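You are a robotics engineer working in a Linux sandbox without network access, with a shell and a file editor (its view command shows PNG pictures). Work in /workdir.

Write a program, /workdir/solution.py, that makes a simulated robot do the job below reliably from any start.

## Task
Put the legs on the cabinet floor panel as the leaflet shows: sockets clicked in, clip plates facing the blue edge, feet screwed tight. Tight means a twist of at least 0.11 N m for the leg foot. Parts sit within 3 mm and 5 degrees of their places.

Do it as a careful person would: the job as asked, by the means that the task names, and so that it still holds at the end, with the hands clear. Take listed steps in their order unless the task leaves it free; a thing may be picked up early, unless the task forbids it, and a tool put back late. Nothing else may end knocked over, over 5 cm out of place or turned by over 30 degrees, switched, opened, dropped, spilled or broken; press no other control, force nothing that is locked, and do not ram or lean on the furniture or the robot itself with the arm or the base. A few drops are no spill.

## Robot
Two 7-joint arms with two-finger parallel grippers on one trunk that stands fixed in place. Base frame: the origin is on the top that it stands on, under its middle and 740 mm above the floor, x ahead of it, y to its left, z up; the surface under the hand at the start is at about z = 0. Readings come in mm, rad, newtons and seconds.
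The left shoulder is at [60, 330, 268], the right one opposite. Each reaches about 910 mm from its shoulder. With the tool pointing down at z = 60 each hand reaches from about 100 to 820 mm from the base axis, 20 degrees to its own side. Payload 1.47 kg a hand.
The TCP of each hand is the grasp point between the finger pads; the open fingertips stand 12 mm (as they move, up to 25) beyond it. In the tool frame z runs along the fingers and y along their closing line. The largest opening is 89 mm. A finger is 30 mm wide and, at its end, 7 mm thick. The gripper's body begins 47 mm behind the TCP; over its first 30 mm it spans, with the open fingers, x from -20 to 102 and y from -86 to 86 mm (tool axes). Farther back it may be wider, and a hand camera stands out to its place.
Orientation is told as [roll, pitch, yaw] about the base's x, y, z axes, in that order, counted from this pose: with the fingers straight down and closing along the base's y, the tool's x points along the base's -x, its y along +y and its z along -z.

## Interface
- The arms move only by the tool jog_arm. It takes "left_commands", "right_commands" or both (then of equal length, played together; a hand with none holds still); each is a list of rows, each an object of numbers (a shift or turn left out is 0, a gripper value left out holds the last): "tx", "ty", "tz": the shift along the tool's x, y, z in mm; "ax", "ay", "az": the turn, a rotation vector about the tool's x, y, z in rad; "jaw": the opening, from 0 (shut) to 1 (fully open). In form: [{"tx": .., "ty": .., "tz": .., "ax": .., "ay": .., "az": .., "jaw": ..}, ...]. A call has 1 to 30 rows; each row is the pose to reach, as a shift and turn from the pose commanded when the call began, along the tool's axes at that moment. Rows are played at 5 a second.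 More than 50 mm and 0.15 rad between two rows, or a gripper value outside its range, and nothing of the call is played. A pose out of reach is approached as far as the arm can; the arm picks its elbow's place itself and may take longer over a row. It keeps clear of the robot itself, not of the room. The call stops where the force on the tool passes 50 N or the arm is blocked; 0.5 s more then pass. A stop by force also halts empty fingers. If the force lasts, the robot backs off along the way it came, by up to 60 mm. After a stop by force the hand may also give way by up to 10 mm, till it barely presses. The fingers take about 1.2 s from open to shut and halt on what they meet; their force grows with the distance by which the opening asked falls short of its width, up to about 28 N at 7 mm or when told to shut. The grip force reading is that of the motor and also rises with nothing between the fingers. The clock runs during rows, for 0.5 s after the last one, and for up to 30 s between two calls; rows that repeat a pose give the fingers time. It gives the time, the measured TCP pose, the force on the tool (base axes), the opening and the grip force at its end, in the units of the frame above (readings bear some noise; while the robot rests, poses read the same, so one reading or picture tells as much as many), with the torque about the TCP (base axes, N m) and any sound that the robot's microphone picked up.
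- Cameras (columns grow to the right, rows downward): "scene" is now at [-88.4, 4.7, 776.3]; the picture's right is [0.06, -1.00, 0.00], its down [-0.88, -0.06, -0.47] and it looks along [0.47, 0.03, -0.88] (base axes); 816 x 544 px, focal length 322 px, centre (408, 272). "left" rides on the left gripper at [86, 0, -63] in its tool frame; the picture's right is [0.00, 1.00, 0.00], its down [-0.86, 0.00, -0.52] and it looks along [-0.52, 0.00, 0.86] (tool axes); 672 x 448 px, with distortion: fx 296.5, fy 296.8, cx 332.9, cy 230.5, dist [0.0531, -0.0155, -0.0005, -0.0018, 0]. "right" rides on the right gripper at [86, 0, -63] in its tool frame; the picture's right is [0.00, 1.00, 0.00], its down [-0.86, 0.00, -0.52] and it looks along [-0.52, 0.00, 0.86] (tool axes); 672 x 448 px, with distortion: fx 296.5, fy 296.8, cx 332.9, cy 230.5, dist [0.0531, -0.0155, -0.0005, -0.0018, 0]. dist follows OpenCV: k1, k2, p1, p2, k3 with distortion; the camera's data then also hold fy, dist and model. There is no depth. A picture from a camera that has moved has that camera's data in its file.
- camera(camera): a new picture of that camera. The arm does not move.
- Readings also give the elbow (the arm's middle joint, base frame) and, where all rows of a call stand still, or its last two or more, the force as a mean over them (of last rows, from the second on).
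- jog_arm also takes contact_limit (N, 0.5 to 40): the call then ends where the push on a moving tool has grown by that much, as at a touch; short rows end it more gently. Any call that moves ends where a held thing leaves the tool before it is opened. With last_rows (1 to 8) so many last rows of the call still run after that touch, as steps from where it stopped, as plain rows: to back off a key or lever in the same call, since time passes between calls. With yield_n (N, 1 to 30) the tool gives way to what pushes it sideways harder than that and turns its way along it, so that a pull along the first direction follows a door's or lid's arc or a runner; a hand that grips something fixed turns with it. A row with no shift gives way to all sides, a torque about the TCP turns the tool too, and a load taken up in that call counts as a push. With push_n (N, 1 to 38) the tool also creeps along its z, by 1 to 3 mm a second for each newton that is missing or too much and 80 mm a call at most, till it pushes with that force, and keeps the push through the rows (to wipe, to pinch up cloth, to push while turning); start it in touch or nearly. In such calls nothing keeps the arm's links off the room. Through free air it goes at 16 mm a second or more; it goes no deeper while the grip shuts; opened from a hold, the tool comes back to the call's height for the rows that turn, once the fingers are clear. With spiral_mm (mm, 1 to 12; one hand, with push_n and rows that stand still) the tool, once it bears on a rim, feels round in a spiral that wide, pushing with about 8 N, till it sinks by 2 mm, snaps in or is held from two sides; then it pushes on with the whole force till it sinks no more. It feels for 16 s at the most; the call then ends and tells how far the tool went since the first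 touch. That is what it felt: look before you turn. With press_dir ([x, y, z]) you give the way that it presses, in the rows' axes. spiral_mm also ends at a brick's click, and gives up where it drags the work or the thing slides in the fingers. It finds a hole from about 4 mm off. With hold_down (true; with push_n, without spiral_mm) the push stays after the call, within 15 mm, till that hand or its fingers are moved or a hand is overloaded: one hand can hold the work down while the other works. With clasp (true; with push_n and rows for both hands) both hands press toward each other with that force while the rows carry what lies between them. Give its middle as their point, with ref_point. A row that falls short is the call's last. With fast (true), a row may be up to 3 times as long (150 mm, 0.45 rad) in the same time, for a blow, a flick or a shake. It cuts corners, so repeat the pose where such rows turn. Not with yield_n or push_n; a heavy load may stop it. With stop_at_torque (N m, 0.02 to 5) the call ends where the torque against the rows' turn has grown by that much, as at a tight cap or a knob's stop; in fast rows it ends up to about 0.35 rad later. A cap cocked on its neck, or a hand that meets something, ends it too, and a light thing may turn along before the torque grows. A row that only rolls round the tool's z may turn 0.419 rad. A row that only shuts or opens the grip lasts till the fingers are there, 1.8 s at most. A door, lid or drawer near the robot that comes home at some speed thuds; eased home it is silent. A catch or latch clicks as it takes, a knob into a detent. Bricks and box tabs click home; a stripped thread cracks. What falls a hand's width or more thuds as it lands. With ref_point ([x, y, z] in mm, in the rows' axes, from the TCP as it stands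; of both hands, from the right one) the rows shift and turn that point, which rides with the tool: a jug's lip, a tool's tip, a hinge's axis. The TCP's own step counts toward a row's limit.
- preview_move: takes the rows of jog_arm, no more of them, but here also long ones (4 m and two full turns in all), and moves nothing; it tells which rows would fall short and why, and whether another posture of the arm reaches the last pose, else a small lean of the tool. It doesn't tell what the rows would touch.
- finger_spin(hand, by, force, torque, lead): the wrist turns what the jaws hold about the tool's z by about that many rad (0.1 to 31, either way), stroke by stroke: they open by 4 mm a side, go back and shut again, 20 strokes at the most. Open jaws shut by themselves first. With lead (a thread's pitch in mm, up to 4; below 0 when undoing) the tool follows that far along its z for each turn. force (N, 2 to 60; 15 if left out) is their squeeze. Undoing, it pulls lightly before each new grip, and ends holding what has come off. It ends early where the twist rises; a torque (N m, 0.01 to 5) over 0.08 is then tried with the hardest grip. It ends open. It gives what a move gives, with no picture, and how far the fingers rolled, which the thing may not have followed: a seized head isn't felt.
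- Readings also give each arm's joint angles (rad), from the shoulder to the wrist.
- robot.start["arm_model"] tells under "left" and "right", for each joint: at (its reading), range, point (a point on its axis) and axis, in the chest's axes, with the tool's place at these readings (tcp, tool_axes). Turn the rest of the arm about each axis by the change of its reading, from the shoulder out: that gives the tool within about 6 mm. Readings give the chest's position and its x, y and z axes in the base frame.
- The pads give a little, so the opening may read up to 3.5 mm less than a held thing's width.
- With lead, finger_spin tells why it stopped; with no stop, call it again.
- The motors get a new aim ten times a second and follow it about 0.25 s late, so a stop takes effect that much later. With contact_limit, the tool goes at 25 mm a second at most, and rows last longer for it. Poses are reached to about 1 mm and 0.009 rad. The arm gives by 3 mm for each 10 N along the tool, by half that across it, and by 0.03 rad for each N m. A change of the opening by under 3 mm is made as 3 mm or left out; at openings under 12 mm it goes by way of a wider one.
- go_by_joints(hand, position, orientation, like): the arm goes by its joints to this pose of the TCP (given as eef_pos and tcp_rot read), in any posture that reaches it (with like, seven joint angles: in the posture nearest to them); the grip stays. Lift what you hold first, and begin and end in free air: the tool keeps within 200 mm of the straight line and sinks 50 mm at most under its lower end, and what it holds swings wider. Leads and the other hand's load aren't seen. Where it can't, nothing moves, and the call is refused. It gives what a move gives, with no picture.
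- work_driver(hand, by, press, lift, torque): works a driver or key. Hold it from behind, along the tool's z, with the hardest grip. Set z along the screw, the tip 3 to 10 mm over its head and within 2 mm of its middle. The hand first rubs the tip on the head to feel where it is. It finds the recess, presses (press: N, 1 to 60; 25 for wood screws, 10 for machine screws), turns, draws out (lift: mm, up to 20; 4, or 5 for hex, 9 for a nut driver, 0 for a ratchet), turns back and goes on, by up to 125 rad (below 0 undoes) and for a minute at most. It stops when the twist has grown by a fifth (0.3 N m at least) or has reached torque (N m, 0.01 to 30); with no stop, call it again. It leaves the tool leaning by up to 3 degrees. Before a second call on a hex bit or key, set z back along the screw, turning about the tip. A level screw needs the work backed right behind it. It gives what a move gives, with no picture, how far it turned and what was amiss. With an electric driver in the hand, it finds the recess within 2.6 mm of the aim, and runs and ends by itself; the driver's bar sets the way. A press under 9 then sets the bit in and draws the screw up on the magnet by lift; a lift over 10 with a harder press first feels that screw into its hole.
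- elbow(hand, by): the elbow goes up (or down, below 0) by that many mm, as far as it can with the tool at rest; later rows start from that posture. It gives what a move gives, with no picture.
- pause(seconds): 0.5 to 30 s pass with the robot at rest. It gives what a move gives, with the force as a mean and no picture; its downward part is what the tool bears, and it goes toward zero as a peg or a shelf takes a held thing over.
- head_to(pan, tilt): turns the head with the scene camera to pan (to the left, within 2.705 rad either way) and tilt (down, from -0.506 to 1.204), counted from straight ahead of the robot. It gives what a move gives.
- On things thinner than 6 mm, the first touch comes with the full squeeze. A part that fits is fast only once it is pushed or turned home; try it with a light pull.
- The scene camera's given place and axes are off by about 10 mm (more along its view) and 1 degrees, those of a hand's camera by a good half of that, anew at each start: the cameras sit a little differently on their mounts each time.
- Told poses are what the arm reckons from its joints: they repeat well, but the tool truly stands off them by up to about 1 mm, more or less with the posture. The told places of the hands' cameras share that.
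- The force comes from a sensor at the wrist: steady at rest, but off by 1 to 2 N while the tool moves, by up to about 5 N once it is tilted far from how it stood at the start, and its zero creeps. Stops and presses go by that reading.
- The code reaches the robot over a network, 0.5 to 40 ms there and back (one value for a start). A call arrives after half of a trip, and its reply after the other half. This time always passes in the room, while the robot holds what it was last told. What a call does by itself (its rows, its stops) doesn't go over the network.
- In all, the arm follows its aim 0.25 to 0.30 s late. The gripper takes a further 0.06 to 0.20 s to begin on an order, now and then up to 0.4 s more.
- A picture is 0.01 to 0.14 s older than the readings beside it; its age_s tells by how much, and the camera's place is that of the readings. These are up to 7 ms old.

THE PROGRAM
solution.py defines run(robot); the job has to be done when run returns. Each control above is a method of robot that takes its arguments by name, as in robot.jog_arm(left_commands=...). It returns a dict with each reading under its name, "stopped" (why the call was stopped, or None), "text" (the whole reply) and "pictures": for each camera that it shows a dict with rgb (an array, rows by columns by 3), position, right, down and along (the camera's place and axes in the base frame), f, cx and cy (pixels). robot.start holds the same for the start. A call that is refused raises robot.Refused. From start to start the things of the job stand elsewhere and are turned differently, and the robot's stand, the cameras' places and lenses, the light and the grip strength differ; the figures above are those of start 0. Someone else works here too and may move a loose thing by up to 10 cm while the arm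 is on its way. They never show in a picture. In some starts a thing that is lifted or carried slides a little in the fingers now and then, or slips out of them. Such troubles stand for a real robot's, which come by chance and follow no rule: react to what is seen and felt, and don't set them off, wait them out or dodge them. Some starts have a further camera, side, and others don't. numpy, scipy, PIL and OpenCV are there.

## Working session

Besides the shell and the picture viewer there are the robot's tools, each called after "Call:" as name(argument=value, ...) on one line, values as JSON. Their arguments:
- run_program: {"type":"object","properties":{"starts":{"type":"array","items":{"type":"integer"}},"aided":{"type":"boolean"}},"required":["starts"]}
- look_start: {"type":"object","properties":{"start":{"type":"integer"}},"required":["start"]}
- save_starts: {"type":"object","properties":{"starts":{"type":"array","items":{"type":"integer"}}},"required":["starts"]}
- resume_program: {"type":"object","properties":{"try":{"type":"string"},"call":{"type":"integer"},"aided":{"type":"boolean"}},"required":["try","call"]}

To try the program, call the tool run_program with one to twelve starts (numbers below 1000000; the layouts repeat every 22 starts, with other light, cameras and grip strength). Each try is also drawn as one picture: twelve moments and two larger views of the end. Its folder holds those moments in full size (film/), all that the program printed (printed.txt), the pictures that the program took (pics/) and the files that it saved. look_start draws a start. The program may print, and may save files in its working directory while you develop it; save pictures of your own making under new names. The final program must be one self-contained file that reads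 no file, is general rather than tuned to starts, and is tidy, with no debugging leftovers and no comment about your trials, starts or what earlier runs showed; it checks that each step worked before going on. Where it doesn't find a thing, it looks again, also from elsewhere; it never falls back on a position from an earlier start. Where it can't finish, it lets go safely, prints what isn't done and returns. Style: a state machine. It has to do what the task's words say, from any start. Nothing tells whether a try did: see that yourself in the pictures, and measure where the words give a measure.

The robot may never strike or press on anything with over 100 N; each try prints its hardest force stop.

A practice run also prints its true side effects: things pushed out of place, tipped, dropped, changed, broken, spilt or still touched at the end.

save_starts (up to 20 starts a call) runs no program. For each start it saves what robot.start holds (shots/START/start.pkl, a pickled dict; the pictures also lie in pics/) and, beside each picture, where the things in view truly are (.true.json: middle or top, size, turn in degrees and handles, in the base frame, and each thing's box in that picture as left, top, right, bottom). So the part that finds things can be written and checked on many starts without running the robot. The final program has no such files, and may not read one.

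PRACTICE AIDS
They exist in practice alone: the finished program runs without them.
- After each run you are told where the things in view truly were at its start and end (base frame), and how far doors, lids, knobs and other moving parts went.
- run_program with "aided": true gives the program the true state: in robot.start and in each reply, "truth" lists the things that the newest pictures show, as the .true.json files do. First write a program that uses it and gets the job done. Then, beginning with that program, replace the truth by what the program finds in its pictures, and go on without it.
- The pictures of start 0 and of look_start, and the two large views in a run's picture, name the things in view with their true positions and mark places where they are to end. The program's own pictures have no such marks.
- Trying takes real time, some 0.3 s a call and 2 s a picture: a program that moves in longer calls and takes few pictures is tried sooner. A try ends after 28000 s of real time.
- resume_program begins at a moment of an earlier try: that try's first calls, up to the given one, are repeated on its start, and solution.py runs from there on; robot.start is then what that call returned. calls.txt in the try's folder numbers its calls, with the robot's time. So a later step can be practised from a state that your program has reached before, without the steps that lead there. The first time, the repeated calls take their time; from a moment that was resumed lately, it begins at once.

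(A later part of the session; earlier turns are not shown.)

```bash
cd /workdir && cat src/g_body.py src/h_arm.py
```

```text
# -------------------------------------------------------------------------- the arms' geometry

MIRROR = {"left": np.array([-1.0, 1, -1, 1, -1, 1, -1]), "right": np.ones(7)}
OUTWARD = {"left": 1, "right": -1}
JOINT_LOW = np.array([-2.9, -1.2, -2.9, 0.15, -2.9, -0.5, -2.9])
JOINT_HIGH = np.array([2.9, 1.9, 2.9, 3.14, 2.9, 2.9, 2.9])
UPPER_ARM, FOREARM, WRIST = np.array([[52.5, 0, 293], [-77.5, 0, 342.5], [-76, 0, 246.8]])
FULL_OPENING = 89.0
FLANGE_TURN = np.diag([-1.0, -1.0, 1.0])


def link_axes(hand, joints):
    """Axes of the shoulder, the upper arm, the forearm, the wrist and the tool."""
    q = joints * MIRROR[hand]
    upper = rot_z(q[0]) @ rot_y(q[1]) @ rot_z(q[2])
    fore = upper @ rot_y(q[3])
    wrist = fore @ rot_z(q[4]) @ rot_y(q[5])
    return rot_z(q[0]), upper, fore, wrist, wrist @ rot_z(q[6]) @ FLANGE_TURN


def tool_pose(hand, joints):
    _, upper, fore, wrist, tool = link_axes(hand, joints)
    return frame(SHOULDER[hand] + upper @ UPPER_ARM + fore @ FOREARM + wrist @ WRIST, tool)


def posture(hand, pose):
    """The joint angles with the least twist of the arm that reach the pose, or None."""
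    reach, flange = pose[:3, 3] - SHOULDER[hand], pose[:3, :3] @ FLANGE_TURN
    lengths = np.linalg.norm(UPPER_ARM), np.linalg.norm(FOREARM)
    best = (0.8, None)
    for swing in np.array([0, 4, -4, 8, -8, 14, -14, 20, -20, 28, -28, 36, -36, 46, -46]) * DEG:
        q7 = wrap(np.pi - heading(flange.T @ reach) + swing)
        wrist = flange @ rot_z(-q7)
        span = wrist.T @ reach - WRIST
        bend = (span @ span - lengths[0] ** 2 - lengths[1] ** 2) / (2 * lengths[0] * lengths[1])
        if abs(bend) > 1:
            continue
        q4 = np.arctan2(UPPER_ARM[0], UPPER_ARM[2]) - np.arctan2(FOREARM[0], FOREARM[2]) + np.arccos(bend)
        rise = (rot_y(-q4) @ UPPER_ARM + FOREARM)[2] / np.hypot(span[0], span[2])
        if abs(rise) > 1:
            continue
        for sign in (1, -1):
            q6 = wrap(sign * np.arccos(rise) - np.arctan2(span[0], span[2]))
            q5 = wrap(heading(rot_y(-q4) @ UPPER_ARM + FOREARM) - heading(rot_y(q6) @ span))
            upper = wrist @ rot_y(-q6) @ rot_z(-q5) @ rot_y(-q4)
            lean = 1 if upper[2, 0] < 0 else -1
            q = np.array([heading(lean * upper[:, 2]), lean * np.arccos(np.clip(upper[2, 2], -1, 1)),
                          np.arctan2(lean * upper[2, 1], -lean * upper[2, 0]), q4, q5, q6, q7])
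            if (q > JOINT_LOW).all() and (q < JOINT_HIGH).all() and q[2] ** 2 + q5 ** 2 < best[0]:
                best = (q[2] ** 2 + q5 ** 2, q * MIRROR[hand])
        if best[0] < 1e-3:
            break
    return best[1]


def balls(centres, radius):
    return np.c_[centres, np.full(len(centres), radius)]


@cache
def hand_balls(opening):
    """Balls (x, y, z, radius) that fill the gripper, in the tool frame; the bulky parts have some slack."""
    pad, tip = opening / 2, finger_reach(opening)
    sides = np.array([-1, 1])
    elbow = np.array([46 + 0.35 * opening, tip - 73 - 0.08 * opening])
    link = np.linspace((pad + 9, tip - 44), elbow, 4)
    return np.vstack([balls(block((-11.5, -4, 4, 11.5), sides * (pad + 3.5), (tip - 3.5,)), 3.6),
                      balls(block((-9, 0, 9), sides * (pad + 7), tip - np.array([15, 25, 35])), 7.5),
                      *[balls(block((-7, 7), sides * y, (z,)), 12) for y, z in link],
                      balls(block((0,), (-40, -14, 14, 40), (-72,)), 26),
                      balls(block((0,), (-25, 25), (-105, -130)), 37),
                      balls(block((0,), (0,), (-165, -200, -235)), 46),
                      balls([[94, 0, -80], [66, 0, -104], [-40, 0, -100]], 28)])


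def arm_balls(hand, joints):
    """Balls that fill the arm: first the column and the shoulder (6), then the upper arm (4), then the rest."""
    shoulder, upper, fore, wrist, _ = link_axes(hand, joints)
    root = SHOULDER[hand]
    elbow = root + upper @ UPPER_ARM
    knee, end = elbow + fore @ (FOREARM * (1, 0, 0.2)), elbow + fore @ FOREARM
    inner = root - 62 * OUTWARD[hand] * shoulder[:, 1]
    outward = OUTWARD[hand] * np.array([[-20.0], [20], [60]])
    return np.vstack([balls(np.linspace(root - 230 * UP, root, 5), 48), balls([inner], 66),
                      balls(np.linspace(inner, elbow, 6)[1:5], 55), balls(elbow + outward * fore[:, 1], 55),
                      balls(np.linspace(knee, end, 5)[:4], 52), balls(end + 0.7 * outward * wrist[:, 1], 50)])


def placed(pose, spheres):
    return np.c_[apply(pose, spheres[:, :3]), spheres[:, 3]]


def ball_gap(first, second):
    return (np.linalg.norm(first[:, None, :3] - second[:, :3], axis=-1) - first[:, 3:] - second[:, 3]).min()


def tool_axes(camera_heading, lean=0.0):
    """Fingers down with the camera toward this heading; a lean above 0 tips the camera's side down."""
    return rot_z(camera_heading + np.pi) @ TOOL_DOWN @ rot_y(-lean)


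def station(hand, outward, radius, height, lean=0.0):
    """A pose at this heading and distance from the arm's foot, with the camera on the far side."""
    angle = outward * OUTWARD[hand]
    return frame(SHOULDER[hand] * (1, 1, 0) + rot_z(angle) @ (radius, 0, height), tool_axes(angle, lean))


def parking(hand):
    return station(hand, 30 * DEG, 270, 350)


def lookout(hand, outward, radius=330):
    """A pose from which the camera looks straight down."""
    return station(hand, outward, radius, 400, -28 * DEG)


@cache
def parked_balls(hand):
    pose = parking(hand)
    return np.vstack([arm_balls(hand, posture(hand, pose)), placed(pose, hand_balls(FULL_OPENING))])


# ------------------------------------------------------------------------------ moving an arm

ROWS_PER_CALL = 18
WAY_MARGIN = 30.0    # the room that a way should have
FLIGHT_GAP = 10.0    # the room that a way by the joints must have
LEAST_GAP = 1.0      # the room that a straight way must have
ROBOT_SLACK = 14.0   # further room between the parts of the robot
LIFTS = ((25, 0), (55, 0), (110, 0), (170, 0), (240, 0), (40, 90), (130, 90))   # up, and out to the open
OPEN_SPOT = np.array([400.0, 0, 0])
GIVE = 0.25          # mm for each N that the hand pushes with, a little less than it truly gives


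class Setback(Exception):
    """A step did not go as planned."""


@dataclass(eq=False)
class Stop:
    """A pose on a route, with its joint angles and what it costs to come by it."""
    pose: np.ndarray
    joints: np.ndarray
    cost: float = 0.0


@cache
def detours(hand):
    """The stops that a route may take in between: none, or one high above the table."""
    poses = [station(hand, outward * DEG, radius, height)
             for outward in (30, -10, -50, -85) for radius in (280, 420, 560) for height in (240, 360)]
    return [[]] + [[Stop(pose, posture(hand, pose))] for pose in poses if posture(hand, pose) is not None]


def toward_open(pose, distance):
    return shifted(pose, distance * unit((OPEN_SPOT - pose[:3, 3]) * (1, 1, 0)))


def way_cost(gaps, least):
    """What the lack of room on a way costs."""
    return np.where(gaps < least, np.inf, np.maximum(WAY_MARGIN - gaps, 0) / 3).sum()


class Arm:
    """One arm with its gripper, its camera and what it holds."""

    def __init__(self, robot, hand, readings):
        self.robot, self.hand, self.readings = robot, hand, readings
        self.eye = Eye()
        self.room = None
        self.load = None           # the part in the fingers, with its pose in the tool frame
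        self.width = 0.0           # the opening with which it was gripped
        self.zero = np.zeros(6)    # force and torque as they read with the hand free
        self.sounds = ""           # what was heard since the hand was last free
        self.barred = []           # poses that the arm failed to reach

    # Readings

    def read(self, name):
        return np.array(self.readings[f"{self.hand}_{name}"], float)

    def pose(self):
        return frame(self.read("eef_pos"), Rotation.from_euler("xyz", self.read("tcp_rot")).as_matrix() @ TOOL_DOWN)

    def opening(self):
        return float(self.read("opening"))

    def wrench(self):
        return np.r_[self.read("contact_force"), self.read("ft_torque")] - self.zero

    def tare(self):
        self.zero, self.sounds = self.zero + self.wrench(), ""

    def holds(self):
        return self.load is not None and self.opening() > self.width - 7

    def distance(self, pose):
        return flat_distance(pose[:3, 3], SHOULDER[self.hand])

    def look(self):
        picture = self.robot.camera(camera=self.hand)["pictures"][self.hand]
        return View(picture, self.eye, self.pose(), self.opening())

    # Plain moves

    def call(self, control, **arguments):
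        """Use one of the robot's controls; tells why the robot stopped, if it did."""
        try:
            reply = getattr(self.robot, control)(**arguments)
        except self.robot.Refused as refusal:
            raise Setback(f"{control} was refused: {refusal}") from None
        self.readings.update(reply)
        self.sounds += str(reply.get("heard") or "")
        if self.load and not self.holds():
            raise Setback(f"the {self.load.kind.name} slipped out of the fingers")
        return reply["stopped"]

    def play(self, rows, **options):
        return self.call("jog_arm", **{f"{self.hand}_commands": rows}, **options)

    def follow(self, poses, **options):
        """Go through the poses; tells why the robot stopped, if it did."""
        for first in range(0, len(poses), ROWS_PER_CALL):
            batch = line(self.pose(), poses[first], 48, 0.14) + poses[first + 1:first + ROWS_PER_CALL]
            steps = [inverse(self.pose()) @ pose for pose in batch]
            stopped = self.play([row(step[:3, 3], turn_vector(step[:3, :3])) for step in steps], **options)
            if stopped:
                return stopped
        return None

    def arrive(self, goal, stopped):
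        if stopped or row_count(self.pose(), goal) > 0.35:
            self.barred.append(goal)
            raise Setback(f"the {self.hand} arm did not arrive: {stopped or 'it fell short'}")

    def go(self, poses):
        """Go through the poses; a hand that sinks goes slowly and stops at a touch."""
        sinks = poses[-1][2, 3] < self.pose()[2, 3] - 8
        self.arrive(poses[-1], self.follow(poses, **({"contact_limit": 8} if sinks else {})))

    def move(self, pose, step=25):
        self.go(line(self.pose(), pose, step))

    def fly(self, pose):
        """Go by the joints, through free air, and end in the plain posture."""
        angles = Rotation.from_matrix(pose[:3, :3] @ TOOL_DOWN).as_euler("xyz")
        try:
            stopped = self.call("go_by_joints", hand=self.hand, position=pose[:3, 3].tolist(),
                                orientation=angles.tolist(), like=posture(self.hand, pose).tolist())
        except Setback:
            if not self.load or self.holds():
                self.barred.append(pose)
            raise
        self.arrive(pose, stopped)

    def grip(self, opening):
        self.play([{"jaw": float(np.clip(opening / FULL_OPENING, 0, 1))}])

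    def release(self, room=12):
        self.load = None
        self.grip(self.opening() + room)

    # Fine moves: the arm's aim moves in whole millimetres, so these count from the aim, not from the reading

    def nudge(self, offsets, **options):
        return self.play([row(offset @ self.pose()[:3, :3]) for offset in offsets], **options)

    def align(self, point, goal):
        """Bring a point of the tool over the goal."""
        for _ in range(3):
            step = np.round(goal - apply(self.pose(), point)) * (1, 1, 0)
            if not step.any():
                break
            self.nudge([step, step])

    def feel(self, offset, step, limit):
        """Shift slowly by the offset; tells whether the hand met something."""
        count = int(np.ceil(np.linalg.norm(offset) / step))
        for rows in np.array_split(np.ones(count), int(np.ceil(count / 30))):
            if self.nudge(np.outer(rows.cumsum(), offset / count), contact_limit=limit):
                return True
        return False

    def lower(self, level, limit):
        """Lower the TCP to this level, past any rubbing, or till the hand bears on something."""
        for _ in range(8):
            depth = self.pose()[2, 3] - level
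            if depth < 1 or not self.feel(-UP * depth, 1, limit):
                break
            self.nudge([-UP * min(1 + limit / 2, 3)] * 3)
            if self.wrench()[2] > 2.5:
                break

    def twist(self, point, torque):
        """Turn clockwise about the upright through a point of the tool; tells whether this torque builds up."""
        axes = self.pose()[:3, :3]
        for _ in range(14):
            wrench = self.wrench()
            if wrench[5] - np.cross(axes @ point / 1000, wrench[:3])[2] > torque:
                return True
            self.play([row((0, 0, 0), -0.5 * DEG * UP @ axes)] * 2, ref_point=point.tolist())
        return False

    def unload(self):
        """Rise till the hand hardly pushes down."""
        for _ in range(5):
            if self.wrench()[2] < 4:
                break
            self.nudge([UP * GIVE * self.wrench()[2]] * 2)

    def withdraw(self):
        """Rise from wherever the hand is, aslant toward the open if the robot itself is in the way."""
        goal = shifted(self.pose(), UP * np.clip(240 - self.pose()[2, 3], 0, 90))
        self.follow(line(self.pose(), goal, 15))
        if row_count(self.pose(), goal) > 0.35:
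            self.follow(line(self.pose(), toward_open(goal, 90), 15), contact_limit=8)

    # Planning

    def hand_gaps(self, poses, opening, skip=(), load=None, floor=0.0):
        """For each pose, the room around the gripper and its load."""
        spheres = hand_balls(opening)
        if load:
            spheres = np.vstack([spheres, balls(apply(load.pose, np.vstack(load.kind.pieces)[::5]), 0)])
        points = np.stack([apply(pose, spheres[:, :3]) for pose in poses])
        return (np.minimum(self.room.gaps(points, skip), points[..., 2] - floor) - spheres[:, 3]).min(1)

    def gaps(self, poses, opening, skip=(), load=None, postures=None, floor=0.0):
        """For each pose, the room around the arm, the other one being parked; none if any pose is out of reach."""
        postures = postures or [posture(self.hand, pose) for pose in poses]
        if any(joints is None for joints in postures) or any(row_count(pose, barred) < 0.7
                                                             for pose in poses for barred in self.barred):
            return np.full(len(poses), -np.inf)
        other = parked_balls(HANDS[1 - HANDS.index(self.hand)])
        arms = np.stack([arm_balls(self.hand, joints) for joints in postures])
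        hands = [placed(pose, hand_balls(opening)) for pose in poses]
        robot = [min(ball_gap(np.vstack([hand, arm]), other), ball_gap(hand, arm[:10]))
                 for arm, hand in zip(arms, hands)]
        return np.min([self.hand_gaps(poses, opening, skip, load, floor), np.array(robot) - ROBOT_SLACK,
                       (self.room.gaps(arms[:, 9:, :3]) - arms[:, 9:, 3]).min(1)], 0)

    def flight_cost(self, start, goal, opening, load):
        """What the way by the joints costs, from one set of joint angles to another."""
        count = int(1.5 * row_count(tool_pose(self.hand, start), tool_pose(self.hand, goal))) + 3
        postures = list(np.linspace(start, goal, count))
        poses = [tool_pose(self.hand, joints) for joints in postures]
        return way_cost(self.gaps(poses, opening, (), load, postures, self.room.canopy()), FLIGHT_GAP)

    def exits(self, pose, joints, opening, load):
        """The stops on straight ways from a pose at which a flight can begin or end."""
        stops = [Stop(pose, joints, 0.0)]
        least = min(LEAST_GAP, self.gaps([pose], opening, (), load, [joints])[0] - 1)
        for up, out in LIFTS:
            stop = toward_open(shifted(pose, UP * up), out)
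            cost = row_count(pose, stop) + way_cost(self.gaps(line(pose, stop, 30), opening, (), load), least)
            stops.append(Stop(stop, posture(self.hand, stop), cost))
        return [stop for stop in stops if stop.cost < np.inf
                and self.gaps([stop.pose], opening, (), load, [stop.joints], self.room.canopy())[0] >= FLIGHT_GAP]

    def route(self, start, goal, opening, load=None, joints=None):
        """A short and roomy way to the goal, or None: the pose to rise to first, and the poses to fly to."""
        ends = [(start, posture(self.hand, start) if joints is None else joints), (goal, posture(self.hand, goal))]
        if any(end[1] is None for end in ends):
            return None
        ups, downs = (self.exits(*end, opening, load) for end in ends)
        ways = [[up, *middle, down] for up in ups for down in downs for middle in detours(self.hand)]
        lengths = [sum(3 + stop.cost for stop in way) + sum(row_count(a.pose, b.pose) for a, b in zip(way, way[1:]))
                   for way in ways]
        known, best = {}, (np.inf, None)
        for index in np.argsort(lengths):
            cost, way = lengths[index], ways[index]
            for a, b in zip(way, way[1:]):
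                if cost < best[0] and (a, b) not in known:
                    known[a, b] = self.flight_cost(a.joints, b.joints, opening, load)
                cost += known.get((a, b), 0)
            if cost < best[0]:
                best = (cost, [stop.pose for stop in way])
        return best[1]

    def travel(self, goal):
        """Go to the goal: straight if it is near, else up, across by the joints, and down."""
        near = row_count(self.pose(), goal) < 2.5
        if not (near and self.gaps(line(self.pose(), goal, 15), self.opening(), load=self.load).min() > FLIGHT_GAP):
            for _ in range(3):
                stops = self.route(self.pose(), goal, self.opening(), self.load, self.read("joint angles"))
                if stops is None:
                    self.barred.append(goal)
                    raise Setback(f"the {self.hand} arm has no free way")
                if row_count(self.pose(), stops[0]) < 0.1:
                    break
                self.move(stops[0])
            for pose in stops[1:]:
                self.fly(pose)
        if row_count(self.pose(), goal) > 0.1:
            self.move(goal)
```

```bash
cd /workdir && cat src/i_plan.py src/f_room.py
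```

```text
# --------------------------------------------------------------------------- grips and places

HOVER = 100.0         # how far behind its grip the hand first looks at a part
HOVER_AT_PLACE = 75.0
PLATE_WIDTH = 50.0
STROKE_STEP = 7.5 * DEG
LEANS = np.array([0, 20, -20, 30, -30, 40, -40]) * DEG
SPINS = np.stack([rot_z(angle) for angle in np.arange(0, 360, 5) * DEG])
# Spots for putting a part down, in the panel's frame and from its middle outward.
RESTS = sorted(np.vstack([block((0, -40, 35, -85), (0, -45, 45, -80, 80), (PANEL_TOP,)),
                          block((0, -80, 80), (-300, 300, -380, 380), (0,))]), key=np.linalg.norm)


@dataclass
class Grip:
    """A way of gripping a part; the pose is the tool's, in the part's frame."""
    kind: Kind
    pose: np.ndarray
    width: float
    lean: float
    drawback: float = 0.0
    opening: float = 0.0
    room: float = 0.0

    def load(self):
        """The part as it lies in the fingers."""
        return Part(self.kind, inverse(self.pose))


def backed(pose, distance):
    return pose @ frame((0, 0, -distance))


def grip_from_above(kind, closing, lean=0.0, middle=0.0, width=None):
    """The two grips that close along this heading, around a point that far from the part's axis."""
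    width = width or kind.width
    tips = max(kind.tips, (17.5 if kind is SOCKET else 3.5) + 15 * abs(np.sin(lean)))
    place = rot_z(closing) @ (middle, 0, tips)
    drawback = 8 * abs(lean) + 3 * (width != kind.width) + (15 * abs(np.cos(closing)) if width == CLIP.width else 0)
    poses = [backed(frame(place, tool_axes(closing + side, lean)), finger_reach(width)) for side in (QUARTER, -QUARTER)]
    return [Grip(kind, pose, width, lean, drawback) for pose in poses]


def grips_across(kind, leans):
    """Grips across an upright part, with which it can be set into its place."""
    closings = QUARTER + np.arange(-16, 17, 8) * DEG if kind is CLIP else np.arange(0, 180, 10) * DEG
    return [grip for closing in closings for lean in leans for grip in grip_from_above(kind, closing, lean)]


def any_grips(kind):
    """All grips on an upright part; a clip can also be taken lengthwise, or by its wall with one finger inside."""
    ways = grips_across(kind, LEANS)
    if kind is CLIP:
        ways += [grip for lean in LEANS for grip in grip_from_above(kind, 0, lean, 7, 56)]
        walls = [(0, 24, 22)] + [(side * angle * DEG, 18.6, 11) for side in (1, -1) for angle in (70, 80, 90)]
        ways += [grip for closing, middle, width in walls for grip in grip_from_above(kind, closing, 0, middle, width)]
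    return ways


def grips_around(part):
    """Grips on a part that lies in any way: the fingers close level and lean as far as they can."""
    grips = []
    for closing, middle, width in part.kind.holds:
        closing = part.pose[:3, :3] @ closing
        down = unit(closing * closing[2] - UP)
        for side in (closing, -closing) if abs(closing[2]) < 0.2 else ():
            for lean in np.arange(-60, 51, 10) * DEG:
                centre = frame(apply(part.pose, middle), np.stack([np.cross(side, down), side, down], 1) @ rot_y(-lean))
                for tips in ((0, 0, 12), (7, 0, 6), (-7, 0, 6)):
                    pose = inverse(part.pose) @ backed(centre @ frame(tips), finger_reach(width))
                    x, y, z = apply(inverse(pose), part.kind.corners).T
                    if np.abs(y[(np.abs(x) < 17) & (z < finger_reach(width) + 2)]).max(initial=0) < width / 2 + 1.5:
                        off_centre = abs(tips[0]) / 2 + abs(middle[2] - part.kind.height / 2) / 10
                        grips.append(Grip(part.kind, pose, width, lean, 5 * lean ** 2 + off_centre))
    return grips


def awkwardness(arm, pose):
    """A cost for the turn of the camera toward the arm's own shoulder."""
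    return 1.5 * abs(wrap(yaw_of(pose) - heading(pose[:3, 3] - SHOULDER[arm.hand])))


def lift_way(pose):
    raised = shifted(pose, UP * 25)
    return line(pose, raised, 13) + line(raised, backed(raised, HOVER - 25), 25)


def clearing_distance(grip):
    """How far behind the grip the part still lies ahead of the open fingertips."""
    return finger_reach(grip.opening) + 10 - apply(inverse(grip.pose), grip.kind.corners)[:, 2].min()


def grip_is_free(arm, part, grip):
    """Whether there is room for the grip and the lift; the load may brush what it already lies against."""
    pose, corners = part.pose @ grip.pose, apply(part.pose, part.kind.corners)
    if arm.gaps([pose] + line(pose, backed(pose, HOVER), 20), grip.opening, [part]).min() < 1.5:
        return False
    touching = [other for other in arm.room.parts if other.gaps(corners).min() < 3]
    return arm.gaps(lift_way(pose)[1:], grip.width, touching, grip.load()).min() > 1.5


def grip_is_reached(arm, part, grip):
    """Whether the arm has a way to the grip, and away from it with its load."""
    pose = part.pose @ grip.pose
    return (arm.route(parking(arm.hand), backed(pose, HOVER), grip.opening)
            and arm.route(lift_way(pose)[-1], parking(arm.hand), grip.width, grip.load()))


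def best_grip(arm, part, ways, suits=lambda grip: True):
    """Of these grips, the one with the most room around it that the arm can make and that suits, or None."""
    if arm.distance(part.pose) > 850:
        return None
    options = []
    for width in {grip.width for grip in ways}:
        alike = [grip for grip in ways if grip.width == width]
        for slack in (14, 7):
            gaps = arm.hand_gaps([part.pose @ grip.pose for grip in alike], width + slack, [part])
            options += [replace(grip, opening=width + slack, room=min(gap, 10) + slack / 2)
                        for grip, gap in zip(alike, gaps) if gap > 1.5]
    options.sort(key=lambda grip: awkwardness(arm, part.pose @ grip.pose) + grip.drawback - grip.room
                 + 20 * part.was_tried(backed(part.pose @ grip.pose, HOVER)))
    return next((grip for grip in options if posture(arm.hand, part.pose @ grip.pose) is not None
                 and grip_is_free(arm, part, grip) and suits(grip) and grip_is_reached(arm, part, grip)), None)


def viewpoint(arm, part, offset=0.0):
    """A pose from which the arm sees the part from a new side, or None."""
    poses = []
    for distance in (140, 210):
        for lean in np.array([15, 0, 30, -20, -35]) * DEG:
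            around = [backed(frame(part.middle(), tool_axes(side + offset, lean)), distance)
                      for side in np.arange(8) * 45 * DEG]
            poses += sorted(around, key=lambda pose: awkwardness(arm, pose))
    return next((pose for pose in poses if not part.was_tried(pose) and arm.gaps([pose], arm.opening())[0] > FLIGHT_GAP
                 and arm.route(arm.pose(), pose, arm.opening())), None)


def seat_pose(room, kind, hole):
    """Where a part belongs; a leg lies square with its socket and a clip's plate faces the blue edge."""
    if kind is LEG:
        return shifted(room.fitted(SOCKET, hole).pose, UP * (LEG.seat - SOCKET.seat))
    return room.hole(hole) @ frame(UP * kind.seat, rot_z(np.pi))


def best_turn(arm, load, hole):
    """The turn about its axis with which the arm can best set the load into its place, or None."""
    kind, room = load.kind, arm.room
    options = []
    for angle in {CLIP: [0.0], FOOT: np.arange(12) * 30 * DEG}.get(kind, np.arange(4) * QUARTER):
        home = seat_pose(room, kind, hole) @ frame(axes=rot_z(angle)) @ inverse(load.pose)
        way = line(shifted(home, UP * (kind.rim - kind.seat + HOVER_AT_PLACE)), home, 30)
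        gap = arm.gaps(way, kind.width + 12, room.stack(hole)).min()
        if gap > 3:
            off_panel = flat_distance(apply(home, (86, 0, 0)), room.panel[:3, 3])
            options.append((awkwardness(arm, home) + off_panel / 15 - min(gap, 25), angle))
    return min(options)[1] if options else None


def servers(arms, kind, hole):
    """The arms that can set a part into this place, each with its lean; upright hands if there are any."""
    for lean in (0, 30 * DEG, 40 * DEG, 20 * DEG):
        closings = np.array([90, 74, 106] if kind is CLIP else [0, 30, 60]) * DEG
        loads = [grip.load() for closing in closings for grip in grip_from_above(kind, closing, lean)]
        able = [(arm, lean) for arm in arms if any(best_turn(arm, load, hole) is not None for load in loads)]
        if able:
            return able
    return []


def direct_way(openings, parts):
    """The first way of taking one of the parts straight to a place: arm, part, grip and hole; or None."""
    for hole, arm, lean in openings:
        for part in parts:
            grip = best_grip(arm, part, grips_across(part.kind, [lean]),
                             lambda grip: best_turn(arm, grip.load(), hole) is not None)
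            if grip:
                return arm, part, grip, hole
    return None


def relay_way(arms, parts):
    """The first way of taking one of the parts at all, to put it down where it is easier to take; or None."""
    for part in parts:
        for arm in sorted(arms, key=lambda arm: arm.distance(part.pose)):
            grip = best_grip(arm, part, any_grips(part.kind))
            if grip:
                return arm, part, grip, None
    return None


def lowest_level(arm, home):
    """How low the TCP may go in setting the load into its place; with a clip, the leg may meet the palm first."""
    poses = [shifted(home, UP * rise) for rise in range(-2, 30)]
    free = arm.hand_gaps(poses, arm.opening()) > 0.5 if arm.load.kind is CLIP else [True]
    return poses[np.argmax(free)][2, 3]


def stroke_range(arm, turned, opening, hole):
    """The angles between which the hand can turn about a leg; turned(angle, rise) gives its pose."""
    def limit(step):
        angle = 0.0
        while abs(angle) < 150 * DEG and arm.gaps([turned(angle + step, rise) for rise in (0, 10)], opening,
                                                  arm.room.stack(hole)).min() > 4:
            angle += step
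        return angle

    first, last = limit(STROKE_STEP), limit(-STROKE_STEP)
    first = min(first, max(90 * DEG, last + 180 * DEG))
    return first, max(last, first - 180 * DEG)


def turning_grip(arm, clip, seat):
    """The tool's pose, in a fitted clip's frame, for turning it into its seat; or None.

    The fingers take the ends of the plate from the front, or else the ring from behind."""
    for lean in np.array([0, 10, 20, 30, 40, -30, -40, -50]) * DEG:
        for side in (1, -1):
            tips = (42 - 15 * lean if lean >= 0 else 0, 0, 6 + 15 * abs(np.sin(lean)) if lean >= 0 else 11)
            grip = backed(frame(tips, tool_axes(QUARTER * (1 - side), side * lean)), finger_reach(PLATE_WIDTH))
            stops = [backed(clip @ grip, HOVER), clip @ grip, seat @ grip, backed(seat @ grip, HOVER)]
            way = [pose for start, goal in zip(stops, stops[1:]) for pose in line(start, goal, 20)]
            if arm.gaps(way, PLATE_WIDTH + 14, [part for part in arm.room.parts if part.kind is CLIP]).min() > 1:
                return grip
    return None


def laid_axes(load, width, lie):
    """The load's axes when it is laid down in this way, or None if the hand would be in the way."""
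    options = lie @ SPINS[:1 if load.kind is CLIP else None]
    ups = options[:, 2] @ load.pose[:3, :3].T
    axes = options[np.argmin(ups[:, 2] + np.abs(ups[:, 1]))]
    home = load.kind.resting(axes, np.zeros(3)) @ inverse(load.pose)
    spheres = placed(home, hand_balls(width + 16))
    return axes if home[2, 2] < -0.4 and (spheres[:, 2] - spheres[:, 3]).min() > 2.5 else None


def free_rests(arm, load, width, lie):
    """Poses, on the panel or beside it, in which the arm can lay its load down in this way."""
    room, kind, axes = arm.room, load.kind, laid_axes(load, width, lie)
    space = 50 if stands(lie) else 70
    for spot in apply(room.panel, RESTS) if axes is not None else ():
        if room.beyond_rim(spot) > -60 or room.gaps(spot[None] + UP * 80)[0] < space or any(
                part.gaps(spot[None] + UP * 10)[0] < space for part in room.parts):
            continue
        rests = [kind.resting(rot_z(angle) @ axes, spot) for angle in np.arange(0, 360, 15) * DEG]
        ways = ([rest @ inverse(load.pose)] + lift_way(rest @ inverse(load.pose))
                for rest in sorted(rests, key=lambda rest: awkwardness(arm, rest @ inverse(load.pose))))
        free = (way[0] @ load.pose for way in ways if arm.gaps(way, width + 16).min() > 2
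                and arm.route(parking(arm.hand), way[-1], width, load))
        yield from islice(free, 1 if kind is not CLIP and abs(lie[2, 2]) > 0.9 else None)


def righting_way(arms, part, lies):
    """A way of taking a fallen part so that it can be laid down in the first of these lies possible; or None."""
    grips = grips_around(part)
    for lie in lies:
        laid = [(grip, laid_axes(grip.load(), grip.width, lie)) for grip in grips]
        ways = [replace(grip, drawback=grip.drawback + 10 * (axes @ grip.pose[:3, 2])[2])
                for grip, axes in laid if axes is not None]
        for arm in sorted(arms, key=lambda arm: arm.distance(part.pose)):
            grip = best_grip(arm, part, ways, lambda grip: list(islice(free_rests(arm, grip.load(), grip.width, lie), 1)))
            if grip:
                return arm, part, grip, None
    return None


def best_rest(arm, arms, openings):
    """The most upright pose in which the arm can put its load down, if possible to be taken on from there; or None."""
    kind = arm.load.kind
    for index, lie in enumerate(kind.lies):
        first = None
        for rest in islice(free_rests(arm, arm.load, arm.width, lie), 60):
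            first = rest if first is None else first
            rolled = (Part(kind, frame(rest[:3, 3], rot_z(angle * DEG) @ rest[:3, :3])) for angle in (-12, 12))
            if (direct_way(openings, [Part(kind, levelled(kind, rest))]) if lie[2, 2] > 0.9
                    else all(righting_way(arms, part, kind.lies[:min(index, 3)]) for part in rolled)):
                return rest
        if first is not None:
            return first
    return None


# ------------------------------------------------------------------------------------ the room

SHOULDER = {"left": np.array([60.0, 330.0, 268.0]), "right": np.array([60.0, -330.0, 268.0])}
BESIDE_TABLE = 30     # the hand stays this close to the table unless it is above ROOM_HEIGHT
ROOM_HEIGHT = 290
MAST = [rings((54, 0), (54, 85)), block((-160, 72), (-27, 27), (80, 108)),
        np.vstack([circle(20, 108, 8) + (-6, 0, 0), circle(20, 700, 8) + (-185, 0, 0)])]
ARM_FEET = [piece + (*shoulder[:2], 0) for shoulder in SHOULDER.values()
            for piece in (rings((65, 0), (65, 14)), rings((48, 0), (48, 300)), block((-105, 0), (-28, 28), (10, 70)))]


def find_leaflet(views, panel):
    """Pose of the leaflet that stands behind the panel, or None."""
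    along, back = np.linspace(-200, 200, 9), np.linspace(-85, 10, 4)
    paper = np.vstack([block((-94,), along, (5,)), block(back, (-206, 206), (0,))])
    wood = np.vstack([block((-102,), along, (0,)), block(back, (-215, 215), (0,))])
    places = block(np.arange(225, 330, 4), np.arange(-110, 111, 4), (0,))
    best = (0.3, None)
    for yaw in np.arange(-9, 9.1, 1.5) * DEG:
        shares = []
        for points in (paper, wood):
            total, seen = 0, 1e-3
            for view in views:
                pixels = view.project(apply(panel, places[:, None] + points @ rot_z(yaw).T))
                total, seen = total + sample(view.wood, pixels) * view.shows(pixels), seen + view.shows(pixels)
            shares.append((total / seen).mean(1))
        scores = shares[1] - shares[0]
        if scores.max() > best[0]:
            best = (scores.max(), panel @ frame(places[scores.argmax()], rot_z(yaw)))
    return best[1]


def find_table(views, panel):
    """Corners of the rectangle of wood that the panel lies on."""
    grid = Grid((350, 0), 900, 6)
    total, seen = 0, 1e-3
    for view in views:
        value, shown = grid.read(view, view.wood, 0)
        shown *= np.linalg.norm(grid.points - view.centre, axis=-1) < 750
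        total, seen = total + value * shown, seen + shown
    wood = cv2.morphologyEx((total > 0.6 * seen).astype(np.uint8), cv2.MORPH_OPEN, np.ones((7, 7), np.uint8))
    labels = cv2.connectedComponents(wood)[1]
    top = labels == labels.flat[np.linalg.norm(grid.points - panel[:3, 3], axis=-1).argmin()]
    return cv2.boxPoints(cv2.minAreaRect(grid.points[top][:, :2].astype(np.float32)))


class Room:
    """What is known of the table and of everything on it."""

    def __init__(self, panel, leaflet, table):
        self.panel, self.parts = panel, []
        self.rim = ConvexHull(table).equations
        self.standing = MAST + ARM_FEET + [apply(panel, clamp) for clamp in CLAMPS]
        if leaflet is not None:
            self.standing.append(apply(leaflet, LEAFLET))
        board = apply(panel, block(PANEL_HALF[0] * np.array([-1, 1]), PANEL_HALF[1] * np.array([-1, 1]), (0, PANEL_TOP)))
        self.fixed = [Solid(corners) for corners in self.standing + [board]]
        spots = Grid(table.mean(0), 900, 4).points.reshape(-1, 3)
        self.spots = spots[self.beyond_rim(spots) < -12]
        self.spots[:, 2] = self.level(self.spots)

    def beyond_rim(self, points):
        return (points[..., :2] @ self.rim[:, :2].T + self.rim[:, 2]).max(-1)

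    def level(self, points):
        """Height of the surface under the points."""
        return PANEL_TOP * (np.abs(apply(inverse(self.panel), points)[..., :2]) < PANEL_HALF).all(-1)

    def gaps(self, points, skip=()):
        """Distances of the points from everything but the arms and the parts to skip."""
        beside_table = np.maximum(BESIDE_TABLE - self.beyond_rim(points), points[..., 2] - ROOM_HEIGHT)
        return np.min([points[..., 2], beside_table] + [solid.gaps(points) for solid in self.fixed]
                      + [part.gaps(points) for part in self.parts if part not in skip], 0)

    def canopy(self):
        """The height to keep above on the way, as a loose thing may have been moved."""
        return (LEG.height if self.loose(LEG) else FOOT.height + PANEL_TOP) - 10

    def hole(self, index):
        return self.panel @ frame((*HOLES[index], 0))

    def fitted(self, kind, hole):
        return next((part for part in self.parts if part.kind is kind and part.hole == hole), None)

    def stack(self, hole):
        return [part for part in self.parts if part.hole == hole]

    def hidden(self, view, but=None):
        """Mask of the pixels that show the fingers, fitted parts or, unless one part is looked at, fixed things."""
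        pieces = [] if but else list(self.standing)
        for part in (part for part in self.parts if part.hole is not None and part is not but):
            # A clip is hidden only by what stands above it.
            level = CLIP.seat + CLIP.height if but and but.kind is CLIP and but.hole == part.hole else 0
            pieces += [np.maximum(piece, (-np.inf, -np.inf, level)) for piece in part.pieces()
                       if piece[:, 2].max() > level]
        return view.fingers | view.cover(pieces, 3)

    def loose(self, kind=None):
        return [part for part in self.parts if part.hole is None and kind in (None, part.kind)]

    def explained(self, view, but=None):
        """Like hidden, but with the loose parts that are surely known."""
        known = [piece for part in self.loose() if not part.doubtful for piece in part.pieces()]
        return self.hidden(view, but) | view.cover(known, 4)

    def overlapping(self, part):
        """The loose parts that are listed where this one is."""
        return [old for old in self.loose() if old.gaps(np.r_[part.middle()[:2], old.middle()[2]][None])[0] < 10
                or part.gaps(np.r_[old.middle()[:2], part.middle()[2]][None])[0] < 10]

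    def take_in(self, view, hidden):
        """Bring the list of loose parts up to date with a view."""
        sight = 1.7 * view.centre[2]
        spots = self.spots[np.linalg.norm(self.spots - view.centre, axis=1) < sight]
        found = find_parts(view, spots[view.shows(view.project(spots), view.fingers * 0)], hidden)
        found = [part for part in found if self.beyond_rim(part.middle()) < -10]
        for part in self.loose():
            pixels = view.project(apply(part.pose, part.kind.inner))
            shown = view.shows(pixels, hidden)
            near = np.linalg.norm(part.middle() - view.centre) < sight
            if near and shown.mean() > 0.7 and sample(view.wood, pixels[shown]).mean() > 0.6:
                self.parts.remove(part)
        for part in found:
            old = next(iter(self.overlapping(part)), None)
            if old is None:
                self.parts.append(part)
            elif stands(old.pose) and not old.doubtful:
                moved = part.score > 0.75 and part.kind is old.kind and flat_distance(old.middle(), part.middle()) > 8
                if moved or part.score / part.seen_from > old.score / old.seen_from:
                    vars(old).update(vars(part), tried=old.tried)

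    def take_in_strays(self, views):
        """List, as doubtful, whatever these views show that has not been listed."""
        known = list(self.parts)
        for view in views:
            self.take_in(view, self.hidden(view))
        for part in self.parts:
            part.doubtful |= part not in known
        looks = [(view, self.explained(view)) for view in views]
        for lump in find_lumps(looks, self.spots[self.beyond_rim(self.spots) < -22]):
            stray = Part(SOCKET, frame(lump), doubtful=True)
            if not any(part.doubtful for part in self.overlapping(stray)):
                self.parts.append(stray)
```

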